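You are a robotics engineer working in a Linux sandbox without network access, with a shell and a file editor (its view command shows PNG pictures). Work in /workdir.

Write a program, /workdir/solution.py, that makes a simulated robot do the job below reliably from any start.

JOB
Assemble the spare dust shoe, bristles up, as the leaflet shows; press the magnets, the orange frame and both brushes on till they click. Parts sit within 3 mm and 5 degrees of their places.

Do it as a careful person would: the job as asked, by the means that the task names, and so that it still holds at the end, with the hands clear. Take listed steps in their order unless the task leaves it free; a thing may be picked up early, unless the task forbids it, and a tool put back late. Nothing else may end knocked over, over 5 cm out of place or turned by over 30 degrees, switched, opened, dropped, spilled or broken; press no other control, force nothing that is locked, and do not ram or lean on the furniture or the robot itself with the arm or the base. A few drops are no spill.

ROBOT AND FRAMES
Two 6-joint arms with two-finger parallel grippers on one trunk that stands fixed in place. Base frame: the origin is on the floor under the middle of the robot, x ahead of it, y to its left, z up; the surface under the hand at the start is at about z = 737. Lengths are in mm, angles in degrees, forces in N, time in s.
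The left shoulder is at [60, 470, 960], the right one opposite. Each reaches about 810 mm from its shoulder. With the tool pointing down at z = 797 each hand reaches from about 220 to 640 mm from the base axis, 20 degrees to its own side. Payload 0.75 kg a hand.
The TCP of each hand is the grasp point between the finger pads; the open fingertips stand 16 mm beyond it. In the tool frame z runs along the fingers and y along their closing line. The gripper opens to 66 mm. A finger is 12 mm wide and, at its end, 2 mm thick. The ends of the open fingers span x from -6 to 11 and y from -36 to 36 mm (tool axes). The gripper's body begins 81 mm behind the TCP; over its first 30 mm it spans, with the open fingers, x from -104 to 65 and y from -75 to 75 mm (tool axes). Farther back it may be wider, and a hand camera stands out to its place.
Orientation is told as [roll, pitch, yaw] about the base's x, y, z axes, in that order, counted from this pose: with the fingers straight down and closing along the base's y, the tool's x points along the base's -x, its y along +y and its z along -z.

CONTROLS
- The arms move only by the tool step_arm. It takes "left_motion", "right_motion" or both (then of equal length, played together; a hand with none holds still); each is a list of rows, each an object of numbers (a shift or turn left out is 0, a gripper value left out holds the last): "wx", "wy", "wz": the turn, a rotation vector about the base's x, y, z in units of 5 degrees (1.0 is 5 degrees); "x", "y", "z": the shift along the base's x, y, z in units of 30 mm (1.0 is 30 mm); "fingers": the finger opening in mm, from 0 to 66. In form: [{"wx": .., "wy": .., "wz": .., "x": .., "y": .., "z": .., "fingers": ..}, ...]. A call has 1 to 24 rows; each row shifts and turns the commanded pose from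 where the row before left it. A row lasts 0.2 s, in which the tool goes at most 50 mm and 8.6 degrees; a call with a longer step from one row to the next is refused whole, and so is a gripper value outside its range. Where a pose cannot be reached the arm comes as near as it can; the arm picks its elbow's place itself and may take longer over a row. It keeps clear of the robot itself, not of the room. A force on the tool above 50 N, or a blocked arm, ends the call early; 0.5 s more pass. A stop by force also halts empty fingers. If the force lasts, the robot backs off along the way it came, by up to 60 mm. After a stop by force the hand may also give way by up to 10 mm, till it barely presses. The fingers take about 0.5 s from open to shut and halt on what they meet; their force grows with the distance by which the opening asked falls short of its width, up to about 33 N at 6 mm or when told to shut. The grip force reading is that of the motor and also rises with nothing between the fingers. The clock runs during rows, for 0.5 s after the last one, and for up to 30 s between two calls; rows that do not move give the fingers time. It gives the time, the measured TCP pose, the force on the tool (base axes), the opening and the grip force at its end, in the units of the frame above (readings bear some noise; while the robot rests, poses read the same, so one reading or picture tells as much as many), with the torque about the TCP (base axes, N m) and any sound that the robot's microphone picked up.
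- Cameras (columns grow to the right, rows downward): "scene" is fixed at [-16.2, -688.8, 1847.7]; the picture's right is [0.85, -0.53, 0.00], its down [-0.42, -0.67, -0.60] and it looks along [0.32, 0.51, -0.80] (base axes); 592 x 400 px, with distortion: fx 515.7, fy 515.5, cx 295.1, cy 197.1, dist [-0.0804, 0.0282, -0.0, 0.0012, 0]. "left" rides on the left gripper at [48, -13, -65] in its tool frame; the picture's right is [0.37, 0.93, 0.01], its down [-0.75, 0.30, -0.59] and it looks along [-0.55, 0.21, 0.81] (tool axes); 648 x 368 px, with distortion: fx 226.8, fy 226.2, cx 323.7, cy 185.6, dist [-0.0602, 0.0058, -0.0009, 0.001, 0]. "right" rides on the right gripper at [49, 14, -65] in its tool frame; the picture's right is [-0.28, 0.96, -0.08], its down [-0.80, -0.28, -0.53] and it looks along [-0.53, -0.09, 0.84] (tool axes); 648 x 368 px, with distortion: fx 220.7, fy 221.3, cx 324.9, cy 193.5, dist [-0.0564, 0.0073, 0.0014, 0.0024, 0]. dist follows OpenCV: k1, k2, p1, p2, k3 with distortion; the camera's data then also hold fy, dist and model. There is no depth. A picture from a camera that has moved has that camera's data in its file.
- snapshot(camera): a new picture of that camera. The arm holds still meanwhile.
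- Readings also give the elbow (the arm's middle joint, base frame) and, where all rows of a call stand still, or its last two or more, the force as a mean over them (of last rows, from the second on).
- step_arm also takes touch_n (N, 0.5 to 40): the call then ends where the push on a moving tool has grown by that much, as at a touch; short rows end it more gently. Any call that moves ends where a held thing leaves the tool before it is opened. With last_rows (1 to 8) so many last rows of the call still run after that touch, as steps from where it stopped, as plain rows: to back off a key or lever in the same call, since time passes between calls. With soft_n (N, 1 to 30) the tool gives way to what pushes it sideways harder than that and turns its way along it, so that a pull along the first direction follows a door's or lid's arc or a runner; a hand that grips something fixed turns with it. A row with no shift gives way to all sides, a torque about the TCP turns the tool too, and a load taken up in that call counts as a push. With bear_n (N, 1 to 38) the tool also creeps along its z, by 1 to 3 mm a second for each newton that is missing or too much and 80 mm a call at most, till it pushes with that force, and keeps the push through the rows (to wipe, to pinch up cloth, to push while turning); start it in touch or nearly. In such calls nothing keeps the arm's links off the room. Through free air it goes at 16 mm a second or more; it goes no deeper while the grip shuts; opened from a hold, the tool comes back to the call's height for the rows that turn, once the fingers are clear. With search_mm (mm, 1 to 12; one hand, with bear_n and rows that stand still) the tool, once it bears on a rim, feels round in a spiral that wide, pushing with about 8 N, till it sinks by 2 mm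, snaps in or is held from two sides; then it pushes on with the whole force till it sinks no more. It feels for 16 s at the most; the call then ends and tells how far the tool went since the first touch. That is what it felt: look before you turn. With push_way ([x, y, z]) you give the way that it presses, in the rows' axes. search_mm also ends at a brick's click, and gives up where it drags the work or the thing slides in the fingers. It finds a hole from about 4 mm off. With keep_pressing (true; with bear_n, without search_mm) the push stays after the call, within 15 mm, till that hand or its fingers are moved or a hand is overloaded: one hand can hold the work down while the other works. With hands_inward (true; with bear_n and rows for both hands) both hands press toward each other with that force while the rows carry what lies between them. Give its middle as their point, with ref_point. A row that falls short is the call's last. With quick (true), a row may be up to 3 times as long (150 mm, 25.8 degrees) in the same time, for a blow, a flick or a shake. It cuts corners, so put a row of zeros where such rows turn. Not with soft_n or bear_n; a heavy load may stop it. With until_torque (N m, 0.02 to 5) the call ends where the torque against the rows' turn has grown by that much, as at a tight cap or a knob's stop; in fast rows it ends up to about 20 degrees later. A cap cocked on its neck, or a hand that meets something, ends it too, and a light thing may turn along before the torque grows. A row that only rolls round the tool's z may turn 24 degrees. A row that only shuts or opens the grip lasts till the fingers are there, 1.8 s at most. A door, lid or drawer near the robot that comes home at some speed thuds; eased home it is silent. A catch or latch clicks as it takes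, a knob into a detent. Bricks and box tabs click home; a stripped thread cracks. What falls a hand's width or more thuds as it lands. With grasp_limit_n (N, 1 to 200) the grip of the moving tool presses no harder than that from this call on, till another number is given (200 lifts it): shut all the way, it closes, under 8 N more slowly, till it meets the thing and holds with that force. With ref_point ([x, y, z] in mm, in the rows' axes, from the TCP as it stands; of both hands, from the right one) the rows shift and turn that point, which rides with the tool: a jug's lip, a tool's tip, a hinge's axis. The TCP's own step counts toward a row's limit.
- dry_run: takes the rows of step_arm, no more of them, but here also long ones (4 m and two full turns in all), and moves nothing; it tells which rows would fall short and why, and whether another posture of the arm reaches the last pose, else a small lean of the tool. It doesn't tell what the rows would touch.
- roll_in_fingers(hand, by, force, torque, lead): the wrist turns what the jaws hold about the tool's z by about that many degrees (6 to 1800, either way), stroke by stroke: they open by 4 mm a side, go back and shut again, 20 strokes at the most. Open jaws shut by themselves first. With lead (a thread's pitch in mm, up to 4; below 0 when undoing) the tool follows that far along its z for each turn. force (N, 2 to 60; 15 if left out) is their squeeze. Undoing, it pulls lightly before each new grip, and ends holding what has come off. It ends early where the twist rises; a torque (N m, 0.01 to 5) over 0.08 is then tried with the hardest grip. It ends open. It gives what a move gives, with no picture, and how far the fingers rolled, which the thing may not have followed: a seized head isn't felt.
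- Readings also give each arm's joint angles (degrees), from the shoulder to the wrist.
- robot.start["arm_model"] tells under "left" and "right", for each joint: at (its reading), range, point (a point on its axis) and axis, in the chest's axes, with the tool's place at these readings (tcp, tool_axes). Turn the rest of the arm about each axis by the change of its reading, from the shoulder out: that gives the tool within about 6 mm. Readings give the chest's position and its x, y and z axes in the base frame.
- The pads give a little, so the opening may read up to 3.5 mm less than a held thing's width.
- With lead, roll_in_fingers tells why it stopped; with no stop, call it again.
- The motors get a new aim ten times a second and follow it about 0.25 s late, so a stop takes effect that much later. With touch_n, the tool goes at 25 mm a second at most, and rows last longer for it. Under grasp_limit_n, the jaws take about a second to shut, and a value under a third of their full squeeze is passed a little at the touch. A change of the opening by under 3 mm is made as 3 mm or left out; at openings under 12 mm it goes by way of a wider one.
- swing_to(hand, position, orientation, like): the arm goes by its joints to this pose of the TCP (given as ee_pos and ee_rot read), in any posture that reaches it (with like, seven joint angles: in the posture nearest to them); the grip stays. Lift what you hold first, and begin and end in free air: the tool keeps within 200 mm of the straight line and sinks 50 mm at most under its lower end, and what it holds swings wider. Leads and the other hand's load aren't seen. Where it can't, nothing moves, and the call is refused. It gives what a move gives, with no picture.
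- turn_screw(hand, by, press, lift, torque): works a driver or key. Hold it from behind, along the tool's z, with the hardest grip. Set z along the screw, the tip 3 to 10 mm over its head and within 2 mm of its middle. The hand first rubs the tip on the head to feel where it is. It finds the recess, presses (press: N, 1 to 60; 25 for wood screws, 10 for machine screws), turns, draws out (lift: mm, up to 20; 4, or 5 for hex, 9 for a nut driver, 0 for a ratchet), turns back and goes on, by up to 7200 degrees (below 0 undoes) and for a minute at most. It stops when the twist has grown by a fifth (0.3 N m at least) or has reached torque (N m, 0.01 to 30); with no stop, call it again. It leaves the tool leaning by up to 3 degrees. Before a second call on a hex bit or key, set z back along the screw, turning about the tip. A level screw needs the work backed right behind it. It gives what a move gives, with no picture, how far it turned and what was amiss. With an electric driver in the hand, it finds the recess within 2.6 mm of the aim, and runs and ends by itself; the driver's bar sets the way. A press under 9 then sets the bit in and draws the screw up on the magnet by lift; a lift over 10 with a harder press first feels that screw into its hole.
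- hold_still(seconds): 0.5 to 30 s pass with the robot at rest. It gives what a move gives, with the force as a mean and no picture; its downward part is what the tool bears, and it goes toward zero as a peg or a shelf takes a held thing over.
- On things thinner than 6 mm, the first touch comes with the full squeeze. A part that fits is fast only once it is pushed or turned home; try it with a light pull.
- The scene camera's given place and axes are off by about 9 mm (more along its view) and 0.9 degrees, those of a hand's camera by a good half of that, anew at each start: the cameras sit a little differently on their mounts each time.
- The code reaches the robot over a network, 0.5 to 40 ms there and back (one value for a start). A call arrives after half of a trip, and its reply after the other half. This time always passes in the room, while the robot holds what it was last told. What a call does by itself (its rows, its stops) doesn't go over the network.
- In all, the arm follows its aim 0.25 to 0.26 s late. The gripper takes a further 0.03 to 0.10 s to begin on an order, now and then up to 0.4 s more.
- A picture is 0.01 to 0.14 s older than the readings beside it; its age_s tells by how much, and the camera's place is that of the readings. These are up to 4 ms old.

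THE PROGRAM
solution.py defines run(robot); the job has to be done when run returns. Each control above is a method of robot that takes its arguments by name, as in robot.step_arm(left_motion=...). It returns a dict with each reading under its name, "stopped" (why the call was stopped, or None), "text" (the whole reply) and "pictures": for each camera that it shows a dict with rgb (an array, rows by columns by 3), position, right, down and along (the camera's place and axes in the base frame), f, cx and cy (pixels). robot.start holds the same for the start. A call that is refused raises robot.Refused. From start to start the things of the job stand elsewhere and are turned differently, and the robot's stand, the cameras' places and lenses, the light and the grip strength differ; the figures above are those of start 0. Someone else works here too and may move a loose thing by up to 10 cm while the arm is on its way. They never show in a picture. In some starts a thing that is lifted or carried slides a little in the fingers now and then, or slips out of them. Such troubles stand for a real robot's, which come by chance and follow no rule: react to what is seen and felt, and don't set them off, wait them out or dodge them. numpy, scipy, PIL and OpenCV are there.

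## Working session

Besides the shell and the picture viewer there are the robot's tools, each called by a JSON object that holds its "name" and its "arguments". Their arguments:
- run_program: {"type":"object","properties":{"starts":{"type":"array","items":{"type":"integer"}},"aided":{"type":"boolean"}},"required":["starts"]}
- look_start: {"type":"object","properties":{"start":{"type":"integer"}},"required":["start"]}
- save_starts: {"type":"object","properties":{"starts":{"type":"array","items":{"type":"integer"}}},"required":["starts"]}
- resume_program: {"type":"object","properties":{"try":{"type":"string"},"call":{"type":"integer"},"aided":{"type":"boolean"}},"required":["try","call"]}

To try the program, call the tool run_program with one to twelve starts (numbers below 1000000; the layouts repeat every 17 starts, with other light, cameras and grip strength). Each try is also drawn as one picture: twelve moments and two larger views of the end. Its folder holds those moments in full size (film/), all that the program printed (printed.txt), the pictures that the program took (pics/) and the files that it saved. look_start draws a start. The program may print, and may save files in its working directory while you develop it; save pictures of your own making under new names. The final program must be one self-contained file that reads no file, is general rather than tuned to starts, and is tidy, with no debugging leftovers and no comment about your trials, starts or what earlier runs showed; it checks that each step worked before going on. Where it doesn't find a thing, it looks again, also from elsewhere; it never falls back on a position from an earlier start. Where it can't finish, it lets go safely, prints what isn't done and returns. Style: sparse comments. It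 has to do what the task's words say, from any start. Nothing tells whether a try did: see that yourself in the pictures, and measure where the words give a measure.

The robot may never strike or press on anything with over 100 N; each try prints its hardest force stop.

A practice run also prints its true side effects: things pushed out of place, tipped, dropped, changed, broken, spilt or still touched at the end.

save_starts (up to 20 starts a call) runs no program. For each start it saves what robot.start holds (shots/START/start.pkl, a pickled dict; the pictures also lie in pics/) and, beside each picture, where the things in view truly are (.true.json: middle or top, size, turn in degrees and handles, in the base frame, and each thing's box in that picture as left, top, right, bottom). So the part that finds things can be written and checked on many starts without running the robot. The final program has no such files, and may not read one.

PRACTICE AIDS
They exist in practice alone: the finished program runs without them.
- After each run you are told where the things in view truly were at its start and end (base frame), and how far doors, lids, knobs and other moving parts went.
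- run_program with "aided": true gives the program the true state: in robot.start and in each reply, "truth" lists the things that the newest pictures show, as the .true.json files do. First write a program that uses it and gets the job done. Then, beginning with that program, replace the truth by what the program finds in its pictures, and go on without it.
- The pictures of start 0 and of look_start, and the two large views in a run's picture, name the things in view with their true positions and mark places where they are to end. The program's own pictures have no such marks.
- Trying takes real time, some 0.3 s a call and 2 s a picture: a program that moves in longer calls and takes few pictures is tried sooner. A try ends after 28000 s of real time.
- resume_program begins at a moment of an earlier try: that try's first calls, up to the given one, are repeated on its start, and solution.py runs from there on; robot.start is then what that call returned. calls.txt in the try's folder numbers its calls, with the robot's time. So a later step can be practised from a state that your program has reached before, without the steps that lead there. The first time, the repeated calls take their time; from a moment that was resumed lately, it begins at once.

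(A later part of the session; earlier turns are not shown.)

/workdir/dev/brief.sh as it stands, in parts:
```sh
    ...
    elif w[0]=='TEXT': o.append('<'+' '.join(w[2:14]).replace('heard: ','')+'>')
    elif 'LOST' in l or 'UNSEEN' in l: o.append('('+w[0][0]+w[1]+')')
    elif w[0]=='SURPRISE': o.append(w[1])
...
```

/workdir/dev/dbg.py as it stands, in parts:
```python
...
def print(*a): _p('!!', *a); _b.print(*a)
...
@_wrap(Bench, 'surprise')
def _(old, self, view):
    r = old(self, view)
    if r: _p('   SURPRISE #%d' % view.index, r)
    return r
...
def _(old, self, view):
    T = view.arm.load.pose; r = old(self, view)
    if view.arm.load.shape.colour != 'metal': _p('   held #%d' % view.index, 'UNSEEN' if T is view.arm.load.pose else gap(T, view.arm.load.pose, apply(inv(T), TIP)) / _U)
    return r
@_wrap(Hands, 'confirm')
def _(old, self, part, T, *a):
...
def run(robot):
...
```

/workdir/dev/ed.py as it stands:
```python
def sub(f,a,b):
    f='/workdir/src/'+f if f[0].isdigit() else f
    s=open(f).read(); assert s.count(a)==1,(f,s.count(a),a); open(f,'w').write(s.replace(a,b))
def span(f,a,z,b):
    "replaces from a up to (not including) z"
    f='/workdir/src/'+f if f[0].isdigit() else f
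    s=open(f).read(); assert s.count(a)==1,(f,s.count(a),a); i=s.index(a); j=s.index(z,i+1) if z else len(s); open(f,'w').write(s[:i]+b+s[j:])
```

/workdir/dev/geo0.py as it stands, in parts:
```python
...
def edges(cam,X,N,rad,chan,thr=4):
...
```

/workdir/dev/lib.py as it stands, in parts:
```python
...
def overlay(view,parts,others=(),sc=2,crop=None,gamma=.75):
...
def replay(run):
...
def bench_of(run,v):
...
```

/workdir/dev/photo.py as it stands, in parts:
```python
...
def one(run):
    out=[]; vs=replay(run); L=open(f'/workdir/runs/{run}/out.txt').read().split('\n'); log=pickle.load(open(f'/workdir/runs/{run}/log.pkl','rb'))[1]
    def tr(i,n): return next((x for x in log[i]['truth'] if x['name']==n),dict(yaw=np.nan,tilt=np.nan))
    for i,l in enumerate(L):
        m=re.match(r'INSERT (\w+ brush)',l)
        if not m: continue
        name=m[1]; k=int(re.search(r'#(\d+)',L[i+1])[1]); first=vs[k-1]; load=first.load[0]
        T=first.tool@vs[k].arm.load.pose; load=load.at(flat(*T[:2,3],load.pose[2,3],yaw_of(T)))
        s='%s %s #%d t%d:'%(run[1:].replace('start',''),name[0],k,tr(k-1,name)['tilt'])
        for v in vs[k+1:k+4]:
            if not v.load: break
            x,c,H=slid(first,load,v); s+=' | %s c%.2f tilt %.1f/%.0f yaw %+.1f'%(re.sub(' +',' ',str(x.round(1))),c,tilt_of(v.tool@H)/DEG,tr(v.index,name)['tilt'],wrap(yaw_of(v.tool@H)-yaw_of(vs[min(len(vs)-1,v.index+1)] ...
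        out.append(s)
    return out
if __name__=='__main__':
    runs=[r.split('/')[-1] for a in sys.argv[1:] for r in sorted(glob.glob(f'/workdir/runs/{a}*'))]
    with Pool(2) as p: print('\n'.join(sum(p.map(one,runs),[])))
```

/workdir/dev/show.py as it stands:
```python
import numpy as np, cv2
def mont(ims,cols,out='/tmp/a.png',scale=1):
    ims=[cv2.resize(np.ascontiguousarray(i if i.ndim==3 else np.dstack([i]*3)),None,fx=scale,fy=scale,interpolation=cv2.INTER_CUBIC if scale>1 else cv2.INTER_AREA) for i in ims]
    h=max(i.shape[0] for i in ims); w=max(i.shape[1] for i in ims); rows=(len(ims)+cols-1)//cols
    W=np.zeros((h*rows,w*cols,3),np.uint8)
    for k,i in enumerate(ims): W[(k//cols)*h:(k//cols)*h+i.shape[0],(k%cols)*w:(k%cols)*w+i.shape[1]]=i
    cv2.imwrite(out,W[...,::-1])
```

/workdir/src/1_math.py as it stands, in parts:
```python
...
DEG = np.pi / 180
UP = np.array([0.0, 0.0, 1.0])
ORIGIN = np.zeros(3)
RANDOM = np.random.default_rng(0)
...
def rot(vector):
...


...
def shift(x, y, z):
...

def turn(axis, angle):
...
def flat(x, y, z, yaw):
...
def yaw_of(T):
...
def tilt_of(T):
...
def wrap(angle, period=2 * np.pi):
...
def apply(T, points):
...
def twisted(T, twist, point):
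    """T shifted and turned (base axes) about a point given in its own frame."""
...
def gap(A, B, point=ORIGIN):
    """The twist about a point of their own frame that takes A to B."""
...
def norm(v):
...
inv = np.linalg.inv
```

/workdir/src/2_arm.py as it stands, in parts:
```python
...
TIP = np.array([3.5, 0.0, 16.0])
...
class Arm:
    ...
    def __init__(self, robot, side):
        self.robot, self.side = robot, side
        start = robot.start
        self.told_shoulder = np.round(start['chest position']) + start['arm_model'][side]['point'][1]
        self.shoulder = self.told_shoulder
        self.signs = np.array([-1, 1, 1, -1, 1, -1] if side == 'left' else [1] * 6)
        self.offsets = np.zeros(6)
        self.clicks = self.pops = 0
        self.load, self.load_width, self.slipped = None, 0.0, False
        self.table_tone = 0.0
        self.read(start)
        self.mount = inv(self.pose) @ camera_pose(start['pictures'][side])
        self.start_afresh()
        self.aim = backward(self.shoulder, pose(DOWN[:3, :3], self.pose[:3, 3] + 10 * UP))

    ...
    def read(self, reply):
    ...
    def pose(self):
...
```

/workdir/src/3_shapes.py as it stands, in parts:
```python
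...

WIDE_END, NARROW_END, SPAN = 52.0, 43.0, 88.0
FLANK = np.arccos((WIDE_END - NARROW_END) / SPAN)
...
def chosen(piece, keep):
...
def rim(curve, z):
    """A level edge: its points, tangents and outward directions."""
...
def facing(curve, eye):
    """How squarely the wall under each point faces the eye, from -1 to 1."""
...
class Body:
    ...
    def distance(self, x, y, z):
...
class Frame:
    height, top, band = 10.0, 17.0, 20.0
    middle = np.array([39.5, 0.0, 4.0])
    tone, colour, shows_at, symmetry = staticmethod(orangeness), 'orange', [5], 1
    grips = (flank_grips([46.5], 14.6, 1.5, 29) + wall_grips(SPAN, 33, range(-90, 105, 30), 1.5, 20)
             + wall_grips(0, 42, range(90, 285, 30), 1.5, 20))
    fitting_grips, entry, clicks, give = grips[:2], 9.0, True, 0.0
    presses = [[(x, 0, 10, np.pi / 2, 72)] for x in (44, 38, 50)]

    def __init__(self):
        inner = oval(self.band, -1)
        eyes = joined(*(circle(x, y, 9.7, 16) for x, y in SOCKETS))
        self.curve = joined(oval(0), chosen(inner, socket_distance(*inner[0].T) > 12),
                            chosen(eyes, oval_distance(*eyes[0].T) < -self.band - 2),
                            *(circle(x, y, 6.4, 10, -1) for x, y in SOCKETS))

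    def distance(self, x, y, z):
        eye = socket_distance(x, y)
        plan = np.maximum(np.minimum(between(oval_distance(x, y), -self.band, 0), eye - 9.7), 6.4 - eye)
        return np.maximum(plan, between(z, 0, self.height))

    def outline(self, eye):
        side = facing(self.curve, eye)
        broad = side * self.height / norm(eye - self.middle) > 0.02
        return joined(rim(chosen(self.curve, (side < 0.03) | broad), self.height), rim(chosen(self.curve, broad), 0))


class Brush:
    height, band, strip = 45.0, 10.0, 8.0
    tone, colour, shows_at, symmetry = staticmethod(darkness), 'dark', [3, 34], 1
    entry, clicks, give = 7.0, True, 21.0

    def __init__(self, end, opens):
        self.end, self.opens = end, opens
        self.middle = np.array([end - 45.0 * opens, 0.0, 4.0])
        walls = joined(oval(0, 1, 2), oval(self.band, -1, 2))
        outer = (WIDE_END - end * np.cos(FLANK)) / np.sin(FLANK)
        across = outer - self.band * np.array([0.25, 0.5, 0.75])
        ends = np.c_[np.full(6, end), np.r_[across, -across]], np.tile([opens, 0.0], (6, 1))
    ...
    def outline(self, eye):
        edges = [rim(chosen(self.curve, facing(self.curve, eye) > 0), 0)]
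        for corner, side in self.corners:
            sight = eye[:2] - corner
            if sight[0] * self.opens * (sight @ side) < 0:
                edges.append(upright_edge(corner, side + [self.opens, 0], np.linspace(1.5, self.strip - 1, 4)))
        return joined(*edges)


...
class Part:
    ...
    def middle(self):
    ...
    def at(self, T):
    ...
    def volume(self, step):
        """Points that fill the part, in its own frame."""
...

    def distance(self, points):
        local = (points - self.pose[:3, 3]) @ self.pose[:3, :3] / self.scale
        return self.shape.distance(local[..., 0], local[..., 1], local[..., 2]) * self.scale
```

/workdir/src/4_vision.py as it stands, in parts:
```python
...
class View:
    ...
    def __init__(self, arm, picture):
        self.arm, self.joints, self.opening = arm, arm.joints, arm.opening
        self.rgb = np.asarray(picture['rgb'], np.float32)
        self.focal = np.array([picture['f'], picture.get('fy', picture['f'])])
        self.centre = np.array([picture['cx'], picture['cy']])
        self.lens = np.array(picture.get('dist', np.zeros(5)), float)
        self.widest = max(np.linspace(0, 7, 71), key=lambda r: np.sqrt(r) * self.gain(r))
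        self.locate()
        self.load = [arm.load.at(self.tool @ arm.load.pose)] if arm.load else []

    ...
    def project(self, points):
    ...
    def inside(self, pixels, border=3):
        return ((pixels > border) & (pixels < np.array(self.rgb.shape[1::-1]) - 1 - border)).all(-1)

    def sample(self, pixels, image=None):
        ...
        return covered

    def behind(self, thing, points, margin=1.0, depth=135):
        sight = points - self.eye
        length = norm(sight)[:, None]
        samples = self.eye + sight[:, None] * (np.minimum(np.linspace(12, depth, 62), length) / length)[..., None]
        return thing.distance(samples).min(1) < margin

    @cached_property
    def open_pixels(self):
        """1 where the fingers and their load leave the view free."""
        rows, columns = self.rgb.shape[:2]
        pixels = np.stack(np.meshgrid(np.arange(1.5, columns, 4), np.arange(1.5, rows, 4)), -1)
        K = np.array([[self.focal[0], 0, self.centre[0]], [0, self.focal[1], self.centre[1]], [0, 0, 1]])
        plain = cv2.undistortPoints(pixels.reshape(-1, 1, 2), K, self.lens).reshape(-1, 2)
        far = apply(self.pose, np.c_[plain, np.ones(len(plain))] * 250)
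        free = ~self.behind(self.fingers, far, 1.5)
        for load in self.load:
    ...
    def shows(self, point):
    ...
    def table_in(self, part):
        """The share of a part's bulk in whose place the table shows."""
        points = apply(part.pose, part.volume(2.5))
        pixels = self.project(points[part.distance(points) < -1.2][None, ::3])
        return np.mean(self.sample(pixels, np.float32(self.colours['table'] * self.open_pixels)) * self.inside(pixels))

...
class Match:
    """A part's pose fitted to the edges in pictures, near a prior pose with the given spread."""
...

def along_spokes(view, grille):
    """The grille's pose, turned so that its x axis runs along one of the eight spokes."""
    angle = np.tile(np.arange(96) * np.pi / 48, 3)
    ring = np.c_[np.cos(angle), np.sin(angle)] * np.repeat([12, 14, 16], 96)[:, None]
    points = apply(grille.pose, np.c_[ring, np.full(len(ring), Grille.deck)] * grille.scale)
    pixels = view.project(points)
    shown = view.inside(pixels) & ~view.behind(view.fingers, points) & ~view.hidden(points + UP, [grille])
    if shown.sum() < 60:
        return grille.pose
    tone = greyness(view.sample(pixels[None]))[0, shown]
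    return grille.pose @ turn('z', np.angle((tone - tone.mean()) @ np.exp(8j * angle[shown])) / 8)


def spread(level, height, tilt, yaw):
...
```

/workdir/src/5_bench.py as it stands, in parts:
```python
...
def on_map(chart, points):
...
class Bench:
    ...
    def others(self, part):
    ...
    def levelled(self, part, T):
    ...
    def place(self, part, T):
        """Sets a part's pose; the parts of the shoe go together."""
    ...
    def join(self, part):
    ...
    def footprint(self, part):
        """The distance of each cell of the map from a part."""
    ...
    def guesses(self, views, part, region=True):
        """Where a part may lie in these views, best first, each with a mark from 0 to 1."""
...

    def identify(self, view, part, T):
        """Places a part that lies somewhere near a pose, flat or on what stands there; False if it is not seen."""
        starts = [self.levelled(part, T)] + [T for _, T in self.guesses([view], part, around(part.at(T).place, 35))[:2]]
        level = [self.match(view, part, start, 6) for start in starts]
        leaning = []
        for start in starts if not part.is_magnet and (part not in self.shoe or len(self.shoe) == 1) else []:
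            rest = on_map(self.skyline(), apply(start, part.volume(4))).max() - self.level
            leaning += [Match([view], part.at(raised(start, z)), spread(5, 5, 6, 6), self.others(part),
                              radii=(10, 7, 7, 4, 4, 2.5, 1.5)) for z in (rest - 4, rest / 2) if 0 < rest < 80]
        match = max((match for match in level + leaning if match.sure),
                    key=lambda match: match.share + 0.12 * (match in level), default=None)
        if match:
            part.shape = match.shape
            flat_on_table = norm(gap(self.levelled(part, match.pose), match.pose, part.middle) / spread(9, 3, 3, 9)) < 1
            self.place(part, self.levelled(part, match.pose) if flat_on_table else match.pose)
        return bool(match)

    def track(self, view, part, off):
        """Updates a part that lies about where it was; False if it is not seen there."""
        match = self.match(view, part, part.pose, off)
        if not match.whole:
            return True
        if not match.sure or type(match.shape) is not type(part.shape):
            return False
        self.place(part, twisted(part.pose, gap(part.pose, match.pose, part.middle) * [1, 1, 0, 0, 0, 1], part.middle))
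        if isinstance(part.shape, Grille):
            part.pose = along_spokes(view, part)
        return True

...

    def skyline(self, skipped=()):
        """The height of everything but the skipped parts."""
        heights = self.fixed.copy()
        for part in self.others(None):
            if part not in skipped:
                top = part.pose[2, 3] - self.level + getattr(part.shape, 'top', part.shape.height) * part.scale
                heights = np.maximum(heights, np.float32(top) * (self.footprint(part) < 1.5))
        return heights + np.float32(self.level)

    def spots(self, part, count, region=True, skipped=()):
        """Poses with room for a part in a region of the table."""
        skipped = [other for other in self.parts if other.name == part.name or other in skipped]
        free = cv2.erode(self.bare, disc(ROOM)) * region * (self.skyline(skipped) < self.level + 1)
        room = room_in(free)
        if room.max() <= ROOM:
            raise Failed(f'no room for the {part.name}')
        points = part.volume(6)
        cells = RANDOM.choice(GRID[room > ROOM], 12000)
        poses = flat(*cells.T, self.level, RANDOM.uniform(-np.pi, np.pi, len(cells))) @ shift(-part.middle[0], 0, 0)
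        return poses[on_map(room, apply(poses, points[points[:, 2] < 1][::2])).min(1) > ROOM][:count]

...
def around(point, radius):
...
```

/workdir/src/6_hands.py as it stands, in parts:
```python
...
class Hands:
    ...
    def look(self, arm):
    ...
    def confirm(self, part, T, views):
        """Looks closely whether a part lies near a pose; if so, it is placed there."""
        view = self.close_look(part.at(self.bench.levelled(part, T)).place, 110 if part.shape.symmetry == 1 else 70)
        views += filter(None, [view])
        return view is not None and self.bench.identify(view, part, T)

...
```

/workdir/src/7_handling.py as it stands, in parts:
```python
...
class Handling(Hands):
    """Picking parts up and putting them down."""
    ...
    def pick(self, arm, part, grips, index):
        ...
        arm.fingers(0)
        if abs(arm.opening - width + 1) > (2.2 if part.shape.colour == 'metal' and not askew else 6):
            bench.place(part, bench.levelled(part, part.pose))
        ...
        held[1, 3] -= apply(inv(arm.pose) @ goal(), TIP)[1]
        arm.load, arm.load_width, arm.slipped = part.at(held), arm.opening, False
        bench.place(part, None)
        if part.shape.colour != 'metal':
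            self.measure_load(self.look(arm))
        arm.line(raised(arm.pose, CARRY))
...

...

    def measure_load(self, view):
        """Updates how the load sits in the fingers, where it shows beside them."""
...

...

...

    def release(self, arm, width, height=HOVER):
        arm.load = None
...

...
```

```bash
cd /workdir/dev && cp -r ../src /tmp/src_026 && python3 - <<'E'
from ed import *
span('4_vision.py','''    @cached_property
    def open_pixels''','''    @cached_property
    def colours''','''    def rays(self, step):
        """A grid of pixels and the directions in which they look."""
        pixels = np.float32(np.dstack(np.meshgrid(*(np.arange(1.5, size, step) for size in self.size))))
        K = np.array([[self.focal[0], 0, self.centre[0]], [0, self.focal[1], self.centre[1]], [0, 0, 1]])
        plain = cv2.undistortPoints(pixels.reshape(-1, 1, 2), K, self.lens).reshape(-1, 2)
        rays = np.c_[plain, np.ones(len(plain))] @ self.pose[:3, :3].T
        return pixels, rays / norm(rays)[:, None]

    @cached_property
    def open_pixels(self):
        """1 where the fingers and their load leave the view free."""
        pixels, rays = self.rays(4)
        free = ~self.behind(self.fingers, self.eye + 250 * rays, 1.5)
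        for load in self.load:
            free &= ~self.behind(load, self.eye + 250 * rays, 5, 250)
        return cv2.resize(free.reshape(pixels.shape[:2]).astype(np.float32), self.size)

''')
sub('4_vision.py','''        self.focal = np''','''        self.size = self.rgb.shape[1::-1]
        self.focal = np''')
sub('4_vision.py','np.array(self.rgb.shape[1::-1]) - 1','np.array(self.size) - 1')
sub('4_vision.py','''def along_spokes(''','''def likeness(views, part, poses):
    """For each pose, the share of the part's bulk in whose place its colour shows."""
    points = part.volume(2.5)
    points = points[part.at(np.eye(4)).distance(points) < -1.2]
    world = apply(poses, RANDOM.permutation(points)[:150])
    votes, weights = 0.5, 1.0
    for view in views:
        pixels = view.project(world)
        weight = view.sample(pixels, view.open_pixels) * view.inside(pixels) * 300 / norm(part.place - view.eye)
        votes += (view.sample(pixels, np.float32(view.colours[part.shape.colour])) * weight).sum(1)
        weights += weight.sum(1)
    return votes / weights


def drift(before, after, brush):
    """A held brush's pose in the fingers, followed by its bristles from one view to the next, or None."""
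    def relief(view):
        tone = cv2.GaussianBlur(np.log(view.rgb[..., 1].clip(0, 100) + 10), (0, 0), 0.8)
        return np.uint8(128 + 127 * np.tanh(2 * (tone - cv2.GaussianBlur(tone, (0, 0), 10))))

    def flow(a, b, pixels):
        return cv2.calcOpticalFlowPyrLK(relief(a), relief(b), pixels, None, winSize=(21, 21), maxLevel=3)

    def motion(x):
        return twisted(np.eye(4), x * [2, 0.5, 2, 2 * DEG, 6 * DEG, 1.2 * DEG], TIP - 5 * UP)

    def misses(x):
        return before.project(apply(before.tool @ motion(x) @ inv(before.tool), points[good])) - targets[good]

    pixels, rays = before.rays(8)
    samples = before.eye + rays[:, None] * np.arange(12, 130)[:, None]
    hits = brush.at(before.tool @ brush.pose).distance(samples) < 0
    points = samples[np.arange(len(rays)), hits.argmax(1)]
    points, pixels = chosen((points, pixels.reshape(-1, 2)), hits.any(1) & ~before.behind(before.fingers, points, 3))
    if len(points) < 40:
        return None
    targets, found, _ = flow(before, after, pixels)
    good = (found.ravel() > 0) & (norm(flow(after, before, targets)[0] - pixels) < 1)
    x = np.zeros(6)
    for scale in (8, 1.5):
        x = least_squares(lambda x: np.append(misses(x), np.tile(x, 12)), x, loss='cauchy', f_scale=scale).x
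    return motion(x) @ brush.pose if (norm(misses(x)) < 2).sum() > 0.12 * len(points) else None


def along_spokes(''')
span('7_handling.py','    def measure_load','    def release','''    def measure_load(self, view, on_table=False):
        """Updates how the load sits in the fingers, where it shows beside them."""
        arm, load = view.arm, view.load[0]
        self.feel_load(arm)
        if load.shape.colour == 'metal':
            return
        axes, point = np.kron(np.eye(2), view.tool[:3, :3]), apply(inv(arm.load.pose), TIP)

        def fitted(slide, radii):
            doubt = np.diag(np.square([slide, 0.5, slide, 1 * DEG, 2 * slide * DEG, 2 * DEG]))
            return Match([view], load, axes @ doubt @ axes.T, point=point, radii=radii)

        held = drift(arm.load_view, view, arm.load) if arm.load_view and isinstance(load.shape, Brush) else None
        if held is None:
            match = fitted(0.5, (4, 2.5, 1.5))
            if match.share < 0.7:
                wider = ([Match([view], load, spread(0.8, 0.3, 0.3, 3), point=point, radii=(12, 8, 5, 2.5, 1.5))] if on_table
                         else [fitted(3, (12, 8, 5, 2.5, 1.5)), fitted(5, (25, 18, 12, 8, 5, 2.5, 1.5))])
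                match = max(match, *wider, key=lambda other: other.share + 0.15 * (other is match))
            if match.share > 0.55 and match.count > 12:
                held = inv(view.tool) @ match.pose
        arm.load_view = view if on_table or held is not None else None
        if held is not None:
            arm.load.pose = held

''')
sub('7_handling.py','arm.load, arm.load_width, arm.slipped = part.at(held), arm.opening, False','arm.load, arm.load_width, arm.load_view, arm.slipped = part.at(held), arm.opening, None, False')
sub('7_handling.py','self.measure_load(self.look(arm))','self.measure_load(self.look(arm), not askew)')
sub('2_arm.py','self.load, self.load_width, self.slipped = None, 0.0, False','self.load, self.load_width, self.load_view, self.slipped = None, 0.0, None, False')
sub('/workdir/dev/dbg.py','''def _(old, self, view):
    T = view.arm.load.pose; r = old(self, view)''','''def _(old, self, view, *a):
    T = view.arm.load.pose; _FLOW[:] = []; r = old(self, view, *a)''')
sub('/workdir/dev/dbg.py',"apply(inv(T), TIP)) / _U)\n    return r\n","""apply(inv(T), TIP)) / _U, *_FLOW)
    return r
_FLOW, _drift = [], drift
def drift(*a):
    r = _drift(*a); _FLOW.append('NOFLOW' if r is None else 'flow'); return r
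""")
sub('/workdir/dev/brief.sh',"or 'UNSEEN' in l:","or 'UNSEEN' in l or 'NOFLOW' in l:")
E
cat > held.py <<'E'
# replays the load measurement of each brush insertion with the present code
import sys,re; from lib import *
from multiprocessing import Pool
def one(run):
    out=[]; vs=replay(run); L=open(f'/workdir/runs/{run}/out.txt').read().split('\n'); log=pickle.load(open(f'/workdir/runs/{run}/log.pkl','rb'))[1]
    def tr(i,n): return next((x for x in log[i]['truth'] if x['name']==n),dict(yaw=np.nan,tilt=np.nan))
    class H:
        def feel_load(s,a): pass
    for i,l in enumerate(L):
        m=re.match(r'(INSERT|PUT) (\w+ brush)',l)
        if not m or '#' not in L[i+1]: continue
        name=m[2]; k=int(re.search(r'#(\d+)',L[i+1])[1]); 
        if vs[k-2].load or not vs[k-1].load: continue
        P=vs[k-1].arm.load.pose; lv=None; s='%s %s %s #%d:'%(run[1:].replace('start',''),m[1][:3],name[0],k)
        for v in vs[k-1:k+3]:
            if not v.load: break
            v.arm.load.pose=P; v.arm.load_view=lv; v.load=[v.arm.load.at(v.tool@P)]
            fl=lv is not None and drift(lv,v,v.arm.load) is not None
            Handling.measure_load(H(),v,v.index==k-1); un=P is v.arm.load.pose; P,lv=v.arm.load.pose,v.arm.load_view
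            s+=' | %s %.1f/%.0f'%('f' if fl else 'U' if un else 'e',tilt_of(v.tool@P)/DEG,tr(v.index,name)['tilt'])
            if v.index>k and m[1]=='INSERT': s+=' y%+.1f'%(wrap(yaw_of(v.tool@P)-yaw_of(vs[min(len(vs)-1,v.index+1)].parts['frame'].pose)-(tr(v.index,name)['yaw']-tr(v.index,'brush frame')['yaw'])*DEG)/DEG)
        out.append(s)
    return out
runs=[r.split('/')[-1] for a in sys.argv[1:] for r in sorted(glob.glob(f'/workdir/runs/{a}*'))]
with Pool(2) as p: print('\n'.join(sum(p.map(one,runs),[])))
E
python3 held.py 025 026
```

```text
25_13 INS w #71: | e 0.2/0 | f 6.3/7 | f 4.7/5 y-0.0
25_13 PUT n #78: | e 1.7/2 | f 0.4/0
25_13 INS n #89: | e 0.3/1 | f 0.1/1 | f 0.7/1 y-1.0
25_14 PUT n #40: | e 0.5/1 | f 0.8/1
25_14 PUT n #51: | U 0.0/0 | f 0.3/1
25_14 INS w #103: | e 1.2/0 | f 0.2/1 | f 0.6/1 y+0.1
25_14 INS n #110: | e 0.9/0 | f 0.9/2 | f 0.8/2 y-0.0
25_15 INS w #116: | U 0.0/0 | f 7.1/7 | f 7.3/7 y-0.8
25_15 PUT n #123: | U 0.0/0 | f 0.3/0
25_15 INS n #127: | e 1.8/1 | f 0.9/3 | f 1.0/2 y+0.7
25_16 PUT n #25: | e 0.3/1 | f 0.8/1
25_16 PUT w #46: | e 0.3/0 | f 0.6/0
25_16 PUT w #116: | U 0.0/2 | e 14.3/12 | f 14.3/12 | f 1.6/1
25_16 PUT w #129: | e 1.7/4 | e 16.7/17 | f 16.5/17 | f 0.4/1
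25_16 PUT w #142: | e 0.1/2 | f 10.1/11
25_7 PUT w #80: | e 0.6/0 | f 0.4/1
25_7 INS w #84: | e 0.8/0 | f 0.4/1 | f 0.3/0 y+0.3
25_7 INS n #91: | e 0.7/0 | f 0.2/1 | f 1.1/1 y+0.1
25_8 PUT w #25: | e 0.6/0 | f 0.1/0
25_8 INS w #94: | e 1.0/0 | f 0.5/1 | f 0.9/2 y-0.2
25_8 PUT n #101: | e 1.9/2 | f 0.3/2
25_8 INS n #105: | e 0.7/0 | f 0.2/0 | f 0.2/1 y+0.1
25_9 INS w #106: | e 0.2/0 | f 0.6/1 | f 0.8/1 y+0.1
25_9 PUT n #113: | e 0.5/0 | f 0.0/0
25_9 INS n #117: | e 0.6/0 | f 0.1/1 | f 0.7/1 y-0.5
26_0 PUT n #43: | e 0.3/1 | f 0.3/0
26_0 PUT w #81: | e 0.2/0 | f 2.2/2
26_0 INS w #85: | U 0.0/0 | e 0.3/1 | f 0.7/2 y-2.0 | e 9.7/4 y-0.7
26_0 INS n #94: | e 0.1/0 | f 1.2/1 | f 3.4/3 y-0.4
26_1 PUT w #82: | e 0.2/0 | f 0.9/2
26_1 INS w #86: | e 0.4/0 | f 0.4/0 | f 0.5/0 y-0.8
26_1 INS n #93: | e 0.2/0 | f 0.5/1 | f 0.2/0 y+0.2
26_10 PUT w #132: | e 0.3/0 | f 0.3/0
26_10 INS w #136: | e 0.3/0 | f 0.3/0 | f 0.5/0 y-1.0
26_10 INS n #143: | e 0.6/1 | f 0.2/1 | f 0.6/1 y-0.4
26_11 PUT w #25: | e 1.9/0 | f 0.5/2
26_11 INS w #76: | e 0.1/0 | f 1.2/0 | f 1.0/0 y+0.2
26_11 PUT n #83: | e 1.3/1 | e 0.2/4
26_11 INS n #87: | e 0.5/1 | f 0.6/1 | f 0.9/0 y+0.7 | f 2.7/3 y+0.7
26_16 PUT w #57: | e 0.5/7 | f 0.6/7
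26_16 INS w #127: | U 0.0/0 | f 2.2/2 | f 3.2/3 y+1.0
26_16 INS w #156: | U 0.0/18 | U 1.1/19 | e 2.9/19 y+21.1
26_2 INS w #67: | e 0.4/2 | f 0.5/2 | f 1.4/3 y+0.1
26_2 PUT w #85: | U 6.9/4 | f 7.4/6
26_2 INS w #89: | e 0.8/0 | f 0.8/0 | f 0.3/1 y-0.5 | f 1.5/1 y+0.1
26_2 PUT n #98: | e 0.2/0 | e 4.1/5
26_2 INS n #102: | U 0.0/1 | f 6.7/7 | f 6.8/7 y+1.3 | e 7.0/2 y+1.6
26_2 INS n #120: | e 0.4/0 | f 2.5/2 | f 0.9/0 y-0.3
26_3 PUT n #43: | e 0.2/0 | f 0.2/0
26_3 INS w #90: | e 0.8/0 | f 0.2/1 | f 0.4/1 y-1.2
26_3 PUT n #97: | e 0.4/0 | f 0.7/1
26_3 INS n #101: | e 0.4/2 | f 0.7/1 | f 1.0/0 y+0.8
26_5 PUT w #81: | U 0.0/0 | f 0.2/0
26_5 INS w #85: | e 0.1/1 | f 0.6/1 | f 0.2/0 y+0.3
26_5 INS n #92: | e 1.2/2 | f 1.2/1 | f 1.2/1 y+0.4
```

```bash
cd /workdir/dev && rm -f /tmp/a.png; python3 - <<'E'
from lib import *
ims=[]
for run,i in [('025_start14',50),('025_start15',115),('026_start0',84),('026_start2',101),('026_start5',80),('026_start16',126)]:
    v=replay(run)[i]; im=overlay(v,v.load,[],2,gamma=.5)[::-1,::-1][330:]
    ims.append(np.ascontiguousarray(im[:,520:] if v.arm.side=='left' else im[:,:-520]))
mont(ims,2)
E
```

```text
(no output)
```

View /tmp/a.png

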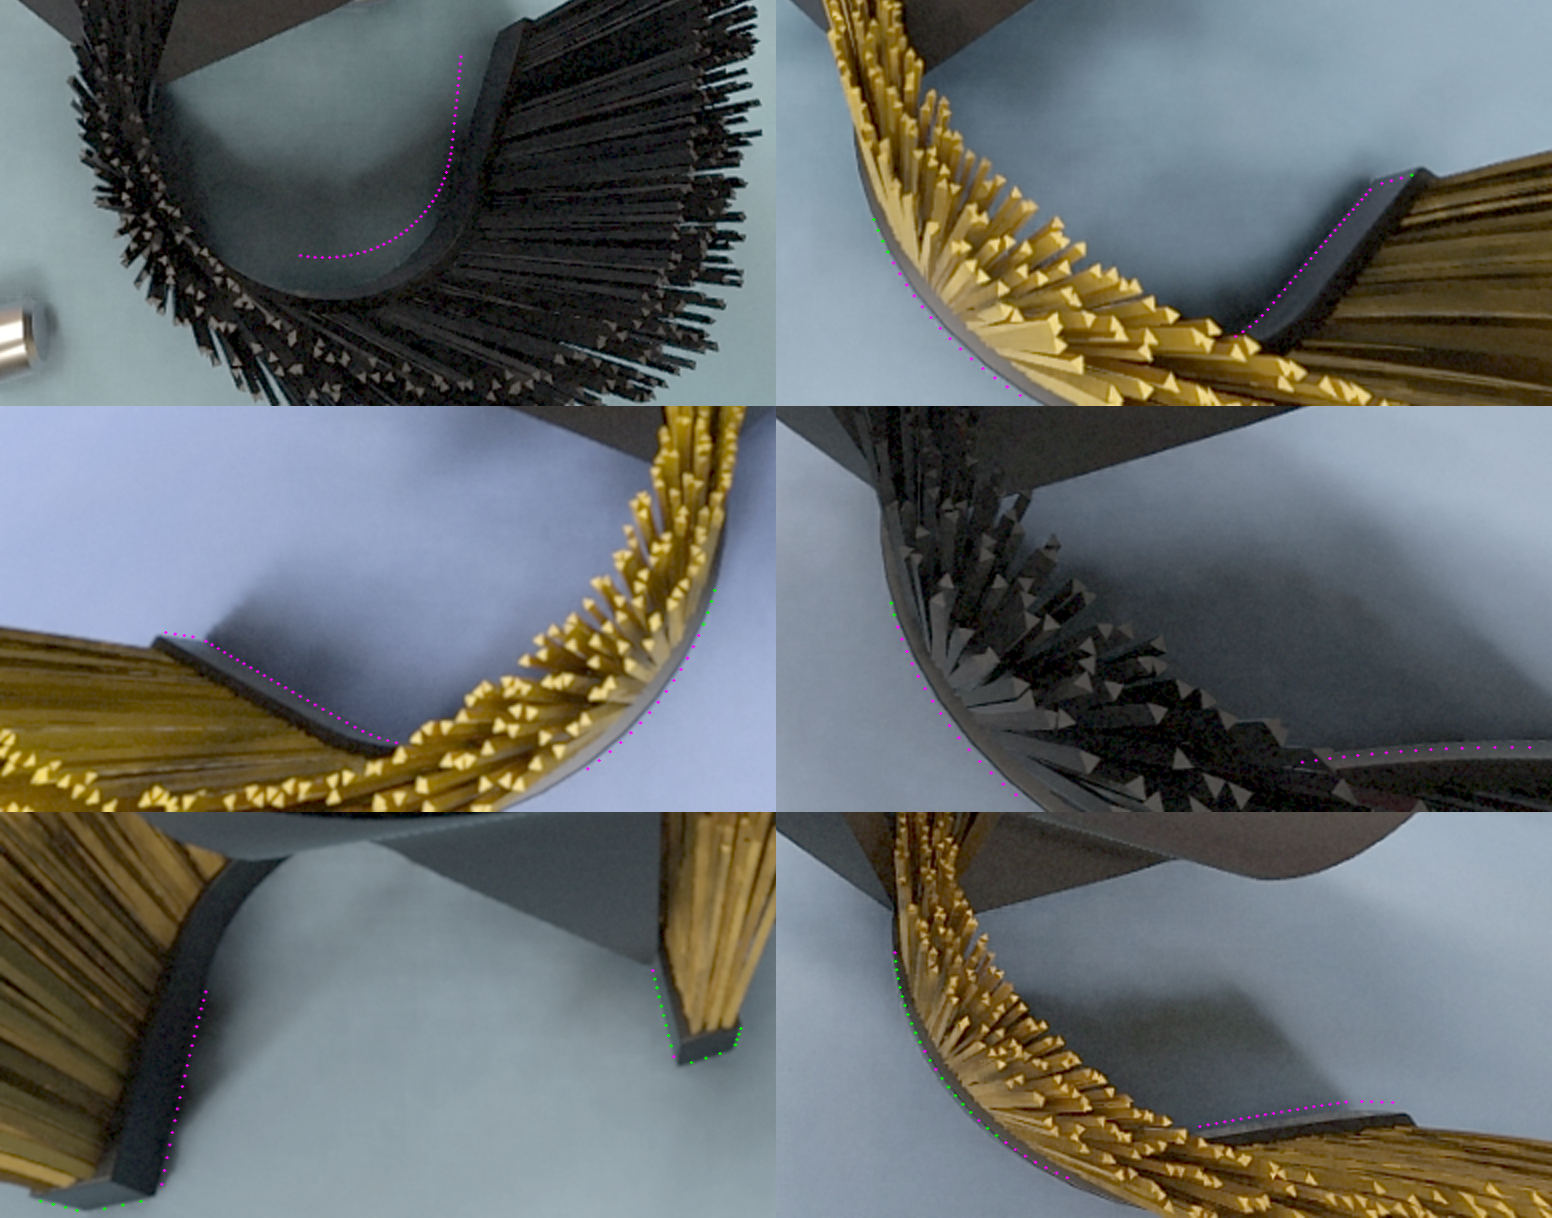

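```bash
cd /workdir/dev && python3 - <<'E'
from ed import *
sub('3_shapes.py','''        edges = [rim(chosen(self.curve, facing(self.curve, eye) > 0), 0)]
''','''        edges = [rim(chosen(self.curve, facing(self.curve, eye) > 0), 0)]
        if norm(eye - self.middle) < 112:
            edges.append(rim(chosen(self.curve, facing(self.curve, eye) > 0.2), self.strip))
''')
sub('7_handling.py','if match.share > 0.55 and match.count > 12:','if match.share > (0.35 if brush else 0.55) and match.count > 12:')
sub('7_handling.py','''        held = drift(arm.load_view, view, arm.load) if arm.load_view and isinstance(load.shape, Brush) else None
''','''        brush = isinstance(load.shape, Brush)
        held = drift(arm.load_view, view, arm.load) if brush and arm.load_view else None
''')
sub('held.py',"            if v.index>k and","            if v.index==k-1: s+=' d%.0f'%(norm(v.eye-v.load[0].place)/v.scale)\n            if v.index>k and")
E
python3 held.py 025 026 | grep -E "INS|U "
```

```text
25_13 INS w #71: | e 0.2/0 d98 | f 6.3/7 | f 4.7/5 y-0.0
25_13 INS n #89: | e 0.3/1 d93 | f 0.1/1 | f 0.7/1 y-1.0
25_14 PUT n #51: | U 0.0/0 d100 | f 0.3/1
25_14 INS w #103: | e 1.2/0 d115 | f 0.2/1 | f 0.6/1 y+0.1
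25_14 INS n #110: | e 0.9/0 d98 | f 0.9/2 | f 0.8/2 y-0.0
25_15 INS w #116: | e 0.6/0 d94 | f 7.0/7 | f 7.1/7 y-0.4
25_15 INS n #127: | e 1.9/1 d89 | f 0.9/3 | f 1.0/2 y+0.7
25_16 PUT w #116: | U 0.0/2 d131 | e 14.3/12 | f 14.3/12 | f 1.6/1
25_7 INS w #84: | e 0.5/0 d103 | f 1.1/1 | f 0.5/0 y+0.2
25_7 INS n #91: | e 0.9/0 d97 | f 1.1/1 | f 0.4/1 y+0.2
25_8 INS w #94: | e 1.0/0 d105 | f 0.5/1 | f 0.9/2 y-0.2
25_8 INS n #105: | e 0.8/0 d112 | f 0.3/0 | f 0.3/1 y+0.1
25_9 INS w #106: | e 0.2/0 d97 | f 0.6/1 | f 0.7/1 y+0.1
25_9 INS n #117: | e 0.2/0 d89 | f 0.7/1 | f 0.5/1 y-0.2
26_0 INS w #85: | e 0.9/0 d98 | e 1.9/1 | f 2.7/2 y-0.2 | e 3.8/4 y+0.8
26_0 INS n #94: | e 0.1/0 d96 | f 1.2/1 | f 3.5/3 y-0.3
26_1 INS w #86: | e 0.4/0 d95 | f 0.4/0 | f 0.5/0 y-0.8
26_1 INS n #93: | e 0.2/0 d94 | f 0.5/1 | f 0.2/0 y+0.2
26_10 INS w #136: | e 0.3/0 d106 | f 0.3/0 | f 0.5/0 y-1.0
26_10 INS n #143: | e 0.6/1 d102 | f 0.2/1 | f 0.6/1 y-0.4
26_11 INS w #76: | e 0.1/0 d113 | f 1.2/0 | f 1.0/0 y+0.2
26_11 INS n #87: | e 0.5/1 d93 | f 0.6/1 | f 0.9/0 y+0.7 | f 2.7/3 y+0.7
26_16 INS w #127: | e 0.2/0 d108 | f 2.3/2 | f 3.5/3 y+0.0
26_16 INS w #156: | U 0.0/18 d111 | U 1.1/19 | e 4.6/19 y+21.6
26_2 INS w #67: | e 0.4/2 d85 | f 0.5/2 | f 1.4/3 y+0.1
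26_2 INS w #89: | e 0.5/0 d94 | f 0.6/0 | f 0.2/1 y-0.6 | f 1.3/1 y+0.1
26_2 INS n #102: | e 0.3/1 d78 | f 6.4/7 | f 6.5/7 y+2.4 | e 6.6/2 y+1.8
26_2 INS n #120: | e 0.4/0 d80 | f 2.5/2 | f 0.9/0 y-0.3
26_3 INS w #90: | e 0.8/0 d103 | f 0.2/1 | f 0.4/1 y-1.2
26_3 INS n #101: | e 1.7/2 d105 | f 1.7/1 | f 0.6/0 y+0.8
26_5 INS w #85: | e 0.1/1 d115 | f 0.6/1 | f 0.2/0 y+0.3
26_5 INS n #92: | e 1.2/2 d103 | f 1.2/1 | f 1.2/1 y+0.4
```

```bash
cd /workdir/dev && python3 - <<'E'
from ed import *
sub('3_shapes.py','self.middle) < 112','self.middle) < 122')
span('5_bench.py','    def identify(','    def track(','''    def resting(self, part, near):
        """Poses round about a place, in each of which a part rests on whatever stands there."""
        steps, yaws = np.arange(-40, 41, 4.0), np.arange(0, max(2 * np.pi / part.shape.symmetry, 0.01), 10 * DEG)
        x, y, yaw = np.array(list(itertools.product(steps + near[0], steps + near[1], yaws))).T
        turned = turn('z', yaw) @ shift(-part.middle[0], 0, 0)
        sole = part.volume(3)
        sole = apply(turned, RANDOM.permutation(sole[sole[:, 2] < 1])[:70])
        ground = on_map(self.skyline([part], pegs=False), sole + np.c_[x, y, 0 * x][:, None])
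        tips = np.array([np.eye(4)] + [pose(rot(tilt * DEG * turn('z', way * DEG)[:3, 0]), ORIGIN)
                                       for tilt in range(5, 36, 6) for way in range(0, 360, 20)])
        heights = np.array([(ground - sole @ tip[2, :3]).max(1) for tip in tips])
        return shift(x, y, heights.min(0)) @ tips[heights.argmin(0)] @ turned

    def fits_in(self, part):
        """Whether a part keeps out of the table and the other parts."""
        points = apply(part.pose, part.core())
        return np.mean(np.min([points[:, 2] - self.level] + [other.distance(points) for other in self.others(None)
                                                             if other.name != part.name], 0) < -2) < 0.02

    def identify(self, views, part, T):
        """Places a part that lies somewhere near a pose, flat or on what stands there; False if it is not seen."""
        view, guess = views[-1], part.at(T)
        starts = [self.levelled(part, T)] + [T for _, T in self.guesses([view], part, around(guess.place, 35))[:2]]
        level = [self.match(view, part, start, 6) for start in starts]
        marks = {match: match.share + 0.1 for match in level if match.sure}
        if not part.is_magnet and (part not in self.shoe or len(self.shoe) == 1):
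            marks = {match: mark for match, mark in marks.items() if self.fits_in(part.at(match.pose))}
            if max(marks.values(), default=0) < 0.95:
                poses = self.resting(part, guess.place)
                for start in poses[np.argsort(-likeness(views[-7:], guess, poses))[:16]]:
                    match = Match([view], part.at(start), spread(3, 2, 3, 5), self.others(part), radii=(7, 4, 4, 2.5, 1.5))
                    if match.sure and self.fits_in(part.at(match.pose)):
                        marks[match] = match.share
                marks = {match: mark + likeness(views[-7:], guess, match.pose[None])[0] for match, mark in marks.items()}
        if marks:
            match = max(marks, key=marks.get)
            part.shape = match.shape
            flat_on_table = norm(gap(self.levelled(part, match.pose), match.pose, part.middle) / spread(9, 3, 3, 9)) < 1
            self.place(part, self.levelled(part, match.pose) if flat_on_table else match.pose)
        return bool(marks)

''')
sub('5_bench.py','def skyline(self, skipped=()):','def skyline(self, skipped=(), pegs=True):')
sub('5_bench.py',"getattr(part.shape, 'top', part.shape.height) * part.scale","(part.shape.height + pegs * PEG * (part is self.frame)) * part.scale")
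sub('3_shapes.py','height, top, band = 10.0, 17.0, 20.0','height, band = 10.0, 20.0')
sub('3_shapes.py','WIDE_END, NARROW_END, SPAN = 52.0, 43.0, 88.0','WIDE_END, NARROW_END, SPAN, PEG = 52.0, 43.0, 88.0, 7.0')
sub('3_shapes.py','entry, clicks, give = 7.0, True, 21.0','entry, clicks, give = PEG, True, 21.0')
sub('3_shapes.py','''    def distance(self, points):
''','''    def core(self):
        """Points well inside the part, in its own frame and in no order."""
        points = self.volume(2.5)
        return RANDOM.permutation(points[self.at(np.eye(4)).distance(points) < -1.2])[:600]

    def distance(self, points):
''')
sub('4_vision.py','''    points = part.volume(2.5)
    points = points[part.at(np.eye(4)).distance(points) < -1.2]
    world = apply(poses, RANDOM.permutation(points)[:150])
''','''    world = apply(poses, part.core()[:90])
''')
sub('4_vision.py','''        points = apply(part.pose, part.volume(2.5))
        pixels = self.project(points[part.distance(points) < -1.2][None, ::3])
''','''        pixels = self.project(apply(part.pose[None], part.core()))
''')
sub('6_hands.py','self.bench.identify(view, part, T)','self.bench.identify(views, part, T)')
E
cat > ident.py <<'E'
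# re-runs identify at each CONFIRM after a recovery
import sys,re,time; from lib import *
from multiprocessing import Pool
def one(run):
    out=[]; L=open(f'/workdir/runs/{run}/out.txt').read().split('\n'); vs=None; rec=False
    for l in L:
        rec|='CHECKPOINT recover' in l
        m=re.match(r'CONFIRM #(\d+) ([a-z ]+) \[(.*?)\] (\w+)(.*)',l)
        if not m or not rec or 'magnet' in m[2]: continue
        if vs is None: vs=replay(run); log=pickle.load(open(f'/workdir/runs/{run}/log.pkl','rb'))[1]
        i=int(m[1]); b=bench_of(run,vs[i]); part=[p for p in b.parts if p.name==m[2]][0]; xy=np.array(m[3].split(),float)
        last=[T for x in log[:i] for n,c,T in x['parts'] if n==m[2] and T is not None][-1]
        T=flat(*xy,b.level,yaw_of(last))@shift(-part.middle[0],0,0); t=time.process_time()
        r=b.identify(vs[i-6:i+1],part,T); tr=next((x for x in log[i]['truth'] if m[2] in x['name']),None)
        out.append('%s #%d %s was %s %s now %s true %s %.1fs'%(run[1:].replace('start',''),i,m[2][:6],m[4],m[5].split('dz')[-1] if m[4]=='True' else '',r and '%s yaw %.0f dz %.0f tilt %.0f'%(part.place[:2].round(),yaw_of(part.pose)/DEG,part.pose[2,3]-b.level,tilt_of(part.pose)/DEG),tr and (tr['centre'][:2],tr['yaw'],tr['tilt']),time.process_time()-t))
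    return out
runs=[r.split('/')[-1] for a in sys.argv[1:] for r in sorted(glob.glob(f'/workdir/runs/{a}*'))]
with Pool(2) as p: print('\n'.join(sum(p.map(one,runs),[])))
E
python3 ident.py 025 026
```

```text
25_14 #29 narrow was False  now False true ([494.0, -78.0], -147.0, 0) 2.4s
25_14 #30 narrow was True  0.0 tilt 0.0 now [490. -80.] yaw -147 dz 0 tilt 0 true ([494.0, -78.0], -147.0, 0) 0.6s
25_14 #82 body was False  now False true ([432.0, 224.0], 106.0, 0) 0.4s
25_14 #83 frame was True  26.3 tilt 0.9 now False true ([441.0, 227.0], 109.0, 1) 2.2s
25_14 #90 body was True  0.0 tilt 0.0 now [431. 224.] yaw 107 dz 0 tilt 0 true ([432.0, 224.0], 106.0, 0) 0.6s
25_15 #29 body was False  now False true ([474.0, 19.0], -92.0, 0) 2.7s
25_15 #30 body was True  0.0 tilt 0.0 now [471.  16.] yaw -92 dz 0 tilt 0 true ([474.0, 19.0], -92.0, 0) 0.7s
25_15 #65 body was True  0.0 tilt 0.0 now [384. 284.] yaw 65 dz 0 tilt 0 true ([385.0, 286.0], 65.0, 0) 0.7s
25_8 #79 frame was True  0.0 tilt 0.0 now [358.  79.] yaw 89 dz 0 tilt 0 true ([357.0, 79.0], 89.0, 0) 0.7s
25_9 #43 wide b was False  now False true ([471.0, 241.0], -73.0, 0) 2.5s
25_9 #44 wide b was True  0.0 tilt 0.0 now [470. 239.] yaw -74 dz 0 tilt 0 true ([471.0, 241.0], -73.0, 0) 2.6s
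26_1 #61 grille was False  now False true None 0.6s
26_1 #62 grille was True  0.0 tilt 0.0 now [ 433. -175.] yaw 3 dz 0 tilt 0 true None 0.2s
26_16 #35 narrow was False  now False true ([348.0, 161.0], 128.0, 0) 2.3s
26_16 #36 narrow was True  0.0 tilt 0.0 now [350. 163.] yaw 128 dz 0 tilt 0 true ([348.0, 161.0], 128.0, 0) 0.6s
26_16 #37 collar was True  0.0 tilt 0.0 now [405. 110.] yaw -2 dz 0 tilt 0 true ([400.0, 111.0], -24.0, 0) 0.5s
26_16 #38 body was True  0.0 tilt 0.0 now [493. 132.] yaw -68 dz 0 tilt 0 true ([488.0, 132.0], -68.0, 0) 0.7s
26_16 #94 frame was True  0.0 tilt 0.0 now [368. -79.] yaw -109 dz 0 tilt 0 true ([363.0, -79.0], -109.0, 0) 0.6s
26_16 #104 frame was True  6.9 tilt 1.1 now [422. 220.] yaw 127 dz 17 tilt 20 true ([417.0, 219.0], 127.0, 20) 2.6s
26_16 #112 frame was True  16.7 tilt 19.7 now [422. 220.] yaw 127 dz 17 tilt 20 true ([417.0, 219.0], 127.0, 20) 2.5s
26_16 #141 narrow was True  0.0 tilt 0.0 now [347. 162.] yaw 126 dz 0 tilt 0 true ([345.0, 159.0], 126.0, 0) 0.6s
26_16 #142 wide b was True  3.0 tilt 18.9 now [478. 188.] yaw 109 dz 18 tilt 36 true ([478.0, 175.0], 107.0, 28) 2.5s
26_16 #151 frame was True  14.8 tilt 0.0 now [451. 256.] yaw 117 dz 15 tilt 0 true ([447.0, 256.0], 116.0, 0) 0.6s
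26_16 #152 wide b was True  0.0 tilt 0.0 now [479. 192.] yaw 139 dz 16 tilt 20 true ([476.0, 186.0], 138.0, 18) 2.5s
26_16 #170 wide b was False  now [461. 192.] yaw 80 dz 23 tilt 26 true ([454.0, 182.0], 79.0, 25) 2.5s
26_16 #178 wide b was False  now [462. 191.] yaw 79 dz 21 tilt 25 true ([454.0, 182.0], 79.0, 25) 2.4s
26_16 #186 wide b was True  54.3 tilt 13.8 now [461. 192.] yaw 79 dz 22 tilt 25 true ([454.0, 182.0], 79.0, 25) 2.5s
26_16 #194 wide b was True  0.0 tilt 0.0 now [461. 191.] yaw 80 dz 23 tilt 27 true ([454.0, 182.0], 79.0, 25) 2.5s
26_16 #202 wide b was False  now False true ([454.0, 182.0], 79.0, 25) 2.4s
26_16 #209 wide b was False  now [471. 218.] yaw 96 dz 23 tilt 3 true ([454.0, 182.0], 79.0, 25) 2.7s
26_16 #224 wide b was False  now False true ([454.0, 182.0], 79.0, 25) 2.6s
26_16 #231 wide b was False  now [470. 215.] yaw 81 dz 20 tilt 4 true ([454.0, 182.0], 79.0, 25) 2.6s
26_16 #246 wide b was False  now [470. 214.] yaw 122 dz 18 tilt 9 true ([454.0, 182.0], 79.0, 25) 2.3s
26_16 #253 wide b was False  now [465. 210.] yaw 125 dz 16 tilt 28 true ([454.0, 182.0], 79.0, 25) 2.4s
26_2 #81 wide b was True  27.4 tilt 6.9 now [424. 228.] yaw 89 dz 29 tilt 5 true ([422.0, 225.0], 86.0, 4) 2.8s
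26_2 #116 narrow was True  0.0 tilt 0.0 now [521. 167.] yaw -130 dz 0 tilt 0 true ([523.0, 170.0], -130.0, 0) 2.9s
26_5 #64 grille was True  0.0 tilt 0.0 now [571. 402.] yaw 83 dz 0 tilt 0 true ([578.0, 398.0], 171.0, 0) 0.2s
```

```bash
cd /workdir/dev && grep -A12 "CONFIRM #82" ../runs/025_start14/out.txt | cut -c1-130; python3 - <<'E'
from lib import *
run='025_start14'; vs=replay(run); b=bench_of(run,vs[83]); print([(p.name,p.pose is not None) for p in b.parts])
b0=bench_of(run,vs[91]); b.place(b.body,b0.body.pose); T=vs[84].parts['frame'].pose
print(b.identify(vs[77:84],b.frame,T),b.frame.pose is not None and gap(T,b.frame.pose), b.fits_in(b.frame.at(T)))
E
```

```text
CONFIRM #82 body [431. 225.] False Body
CONFIRM #83 frame [430. 225.] True Frame [439.9 227.4 772. ] dz 26.3 tilt 0.9
CONFIRM #90 body [431. 225.] True Body [430.5 223.9 758. ] dz 0.0 tilt 0.0
PICK frame left at [440. 227.] grip [46. 32.  1.] lean 0 call 440
   track #91 frame  [ 0.22 -0.13  0.04] share 0.98 n 151
   track #92 frame  [-0.1   0.21  0.03] share 0.96 n 171
   settle x2 [ 0.06 -0.75  0.   -0.02 -0.02 -0.32]
   held #93 [ 0.08  0.11  0.06  0.28 -0.3   0.09]
   width 28.7 closed 27.5 lifted 27.5
PUT frame [318. 156.] -72
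   held #94 [-2.49  0.07  4.52 -0.46 -1.48 -0.58]
PICK frame left at [318. 156.] grip [46. 32.  1.] lean 0 call 462
   track #95 frame  [-0.56 -1.15 -0.05] share 1.00 n 232
[('body', False), ('frame', False), ('wide brush', True), ('narrow brush', True), ('collar', False), ('grille', False), ('first magnet', False), ('second magnet', False)]
True [ 0.03  0.02  0.03 -0.    0.    0.  ] True
```

```bash
cd /workdir/dev && python3 - <<'E'
from ed import *
span('5_bench.py','    def skyline(','    def spots(','''    def skyline(self, skipped=(), pegs=True):
        """The height of everything but the skipped parts."""
        heights = self.fixed.copy()
        for part in self.parts:
            T = part.last if part in self.shoe else part.pose
            if T is not None and part not in skipped:
                top = T[2, 3] - self.level + (part.shape.height + pegs * PEG * (part is self.frame)) * part.scale
                heights = np.maximum(heights, np.float32(top) * (self.footprint(part.at(T)) < 1.5))
        return heights + np.float32(self.level)

''')
E
cat > like.py <<'E'
import sys,re,time; from lib import *
from multiprocessing import Pool
def one(run):
    L=open(f'/workdir/runs/{run}/out.txt').read().split('\n'); vs=replay(run); s=run[1:].replace('start','')
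    for l in L:
        m=re.match(r'   track #(\d+) (\w+ brush|collar)',l)
        if not m: continue
        v=vs[int(m[1])]; b=bench_of(run,v); p=[p for p in b.parts if p.name==m[2]][0]
        if p in b.shoe: continue
        k=likeness([v],p,p.pose[None])[0]; ok=b.track(v,p,6)
        s+=' %s%d%s'%(m[2][0],100*k,'' if ok else '!')+('L'*('LOST' in l))
    return s
runs=[r.split('/')[-1] for a in sys.argv[1:] for r in sorted(glob.glob(f'/workdir/runs/{a}*'))]
with Pool(2) as p: print('\n'.join(p.map(one,runs)))
E
python3 like.py 025 026
```

```text
25_13 c90 c99 w99 w98 n99 n99 n97 n99 n99
25_14 n99 n99 n99 n99 c99 c99 w99 w98! n99 n98
25_15 c96 c99 w93 w94 n99 n99 n99 n98
25_16 n99 n99 w99 w99 w86 w86 w97 w99 w92 w97
25_7 c99 c99 c99 c99 w99 w98 w99 w97 n99 n99
25_8 w98 w96 c99 c99 w99 w98 n99 n99 n99 n99
25_9 w14!L c95 c97 w90 w92 n99 n99 n99 n98
26_0 n99 n99 c99 c99 c93 c92 w98 w95 w92 w97 n99 n99
26_1 c98 c99 c93 c99 w99 w98 w99 w98 n98 n97
26_10 c99 c99 w99 w99 w99 w97 n99 n99
26_11 w98 w99 c99 c97 w96 w95 n99 n99 n93 n99
26_16 c99 c99 w97 w98 c99 c99 w96 w97 w80!L w85!L w79 w92 w31!L w31!L w35!L n99
26_2 c99 c99 w98 w99 w98 w99!L w99 w99 n99 n99 n99 n99 n99 n99
26_3 c99 c99 n99 n99 c83 c98 w99 w99 n97 n99 n99 n99
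26_5 c99 c99 w95 w95 w97 w98 n99 n99
```

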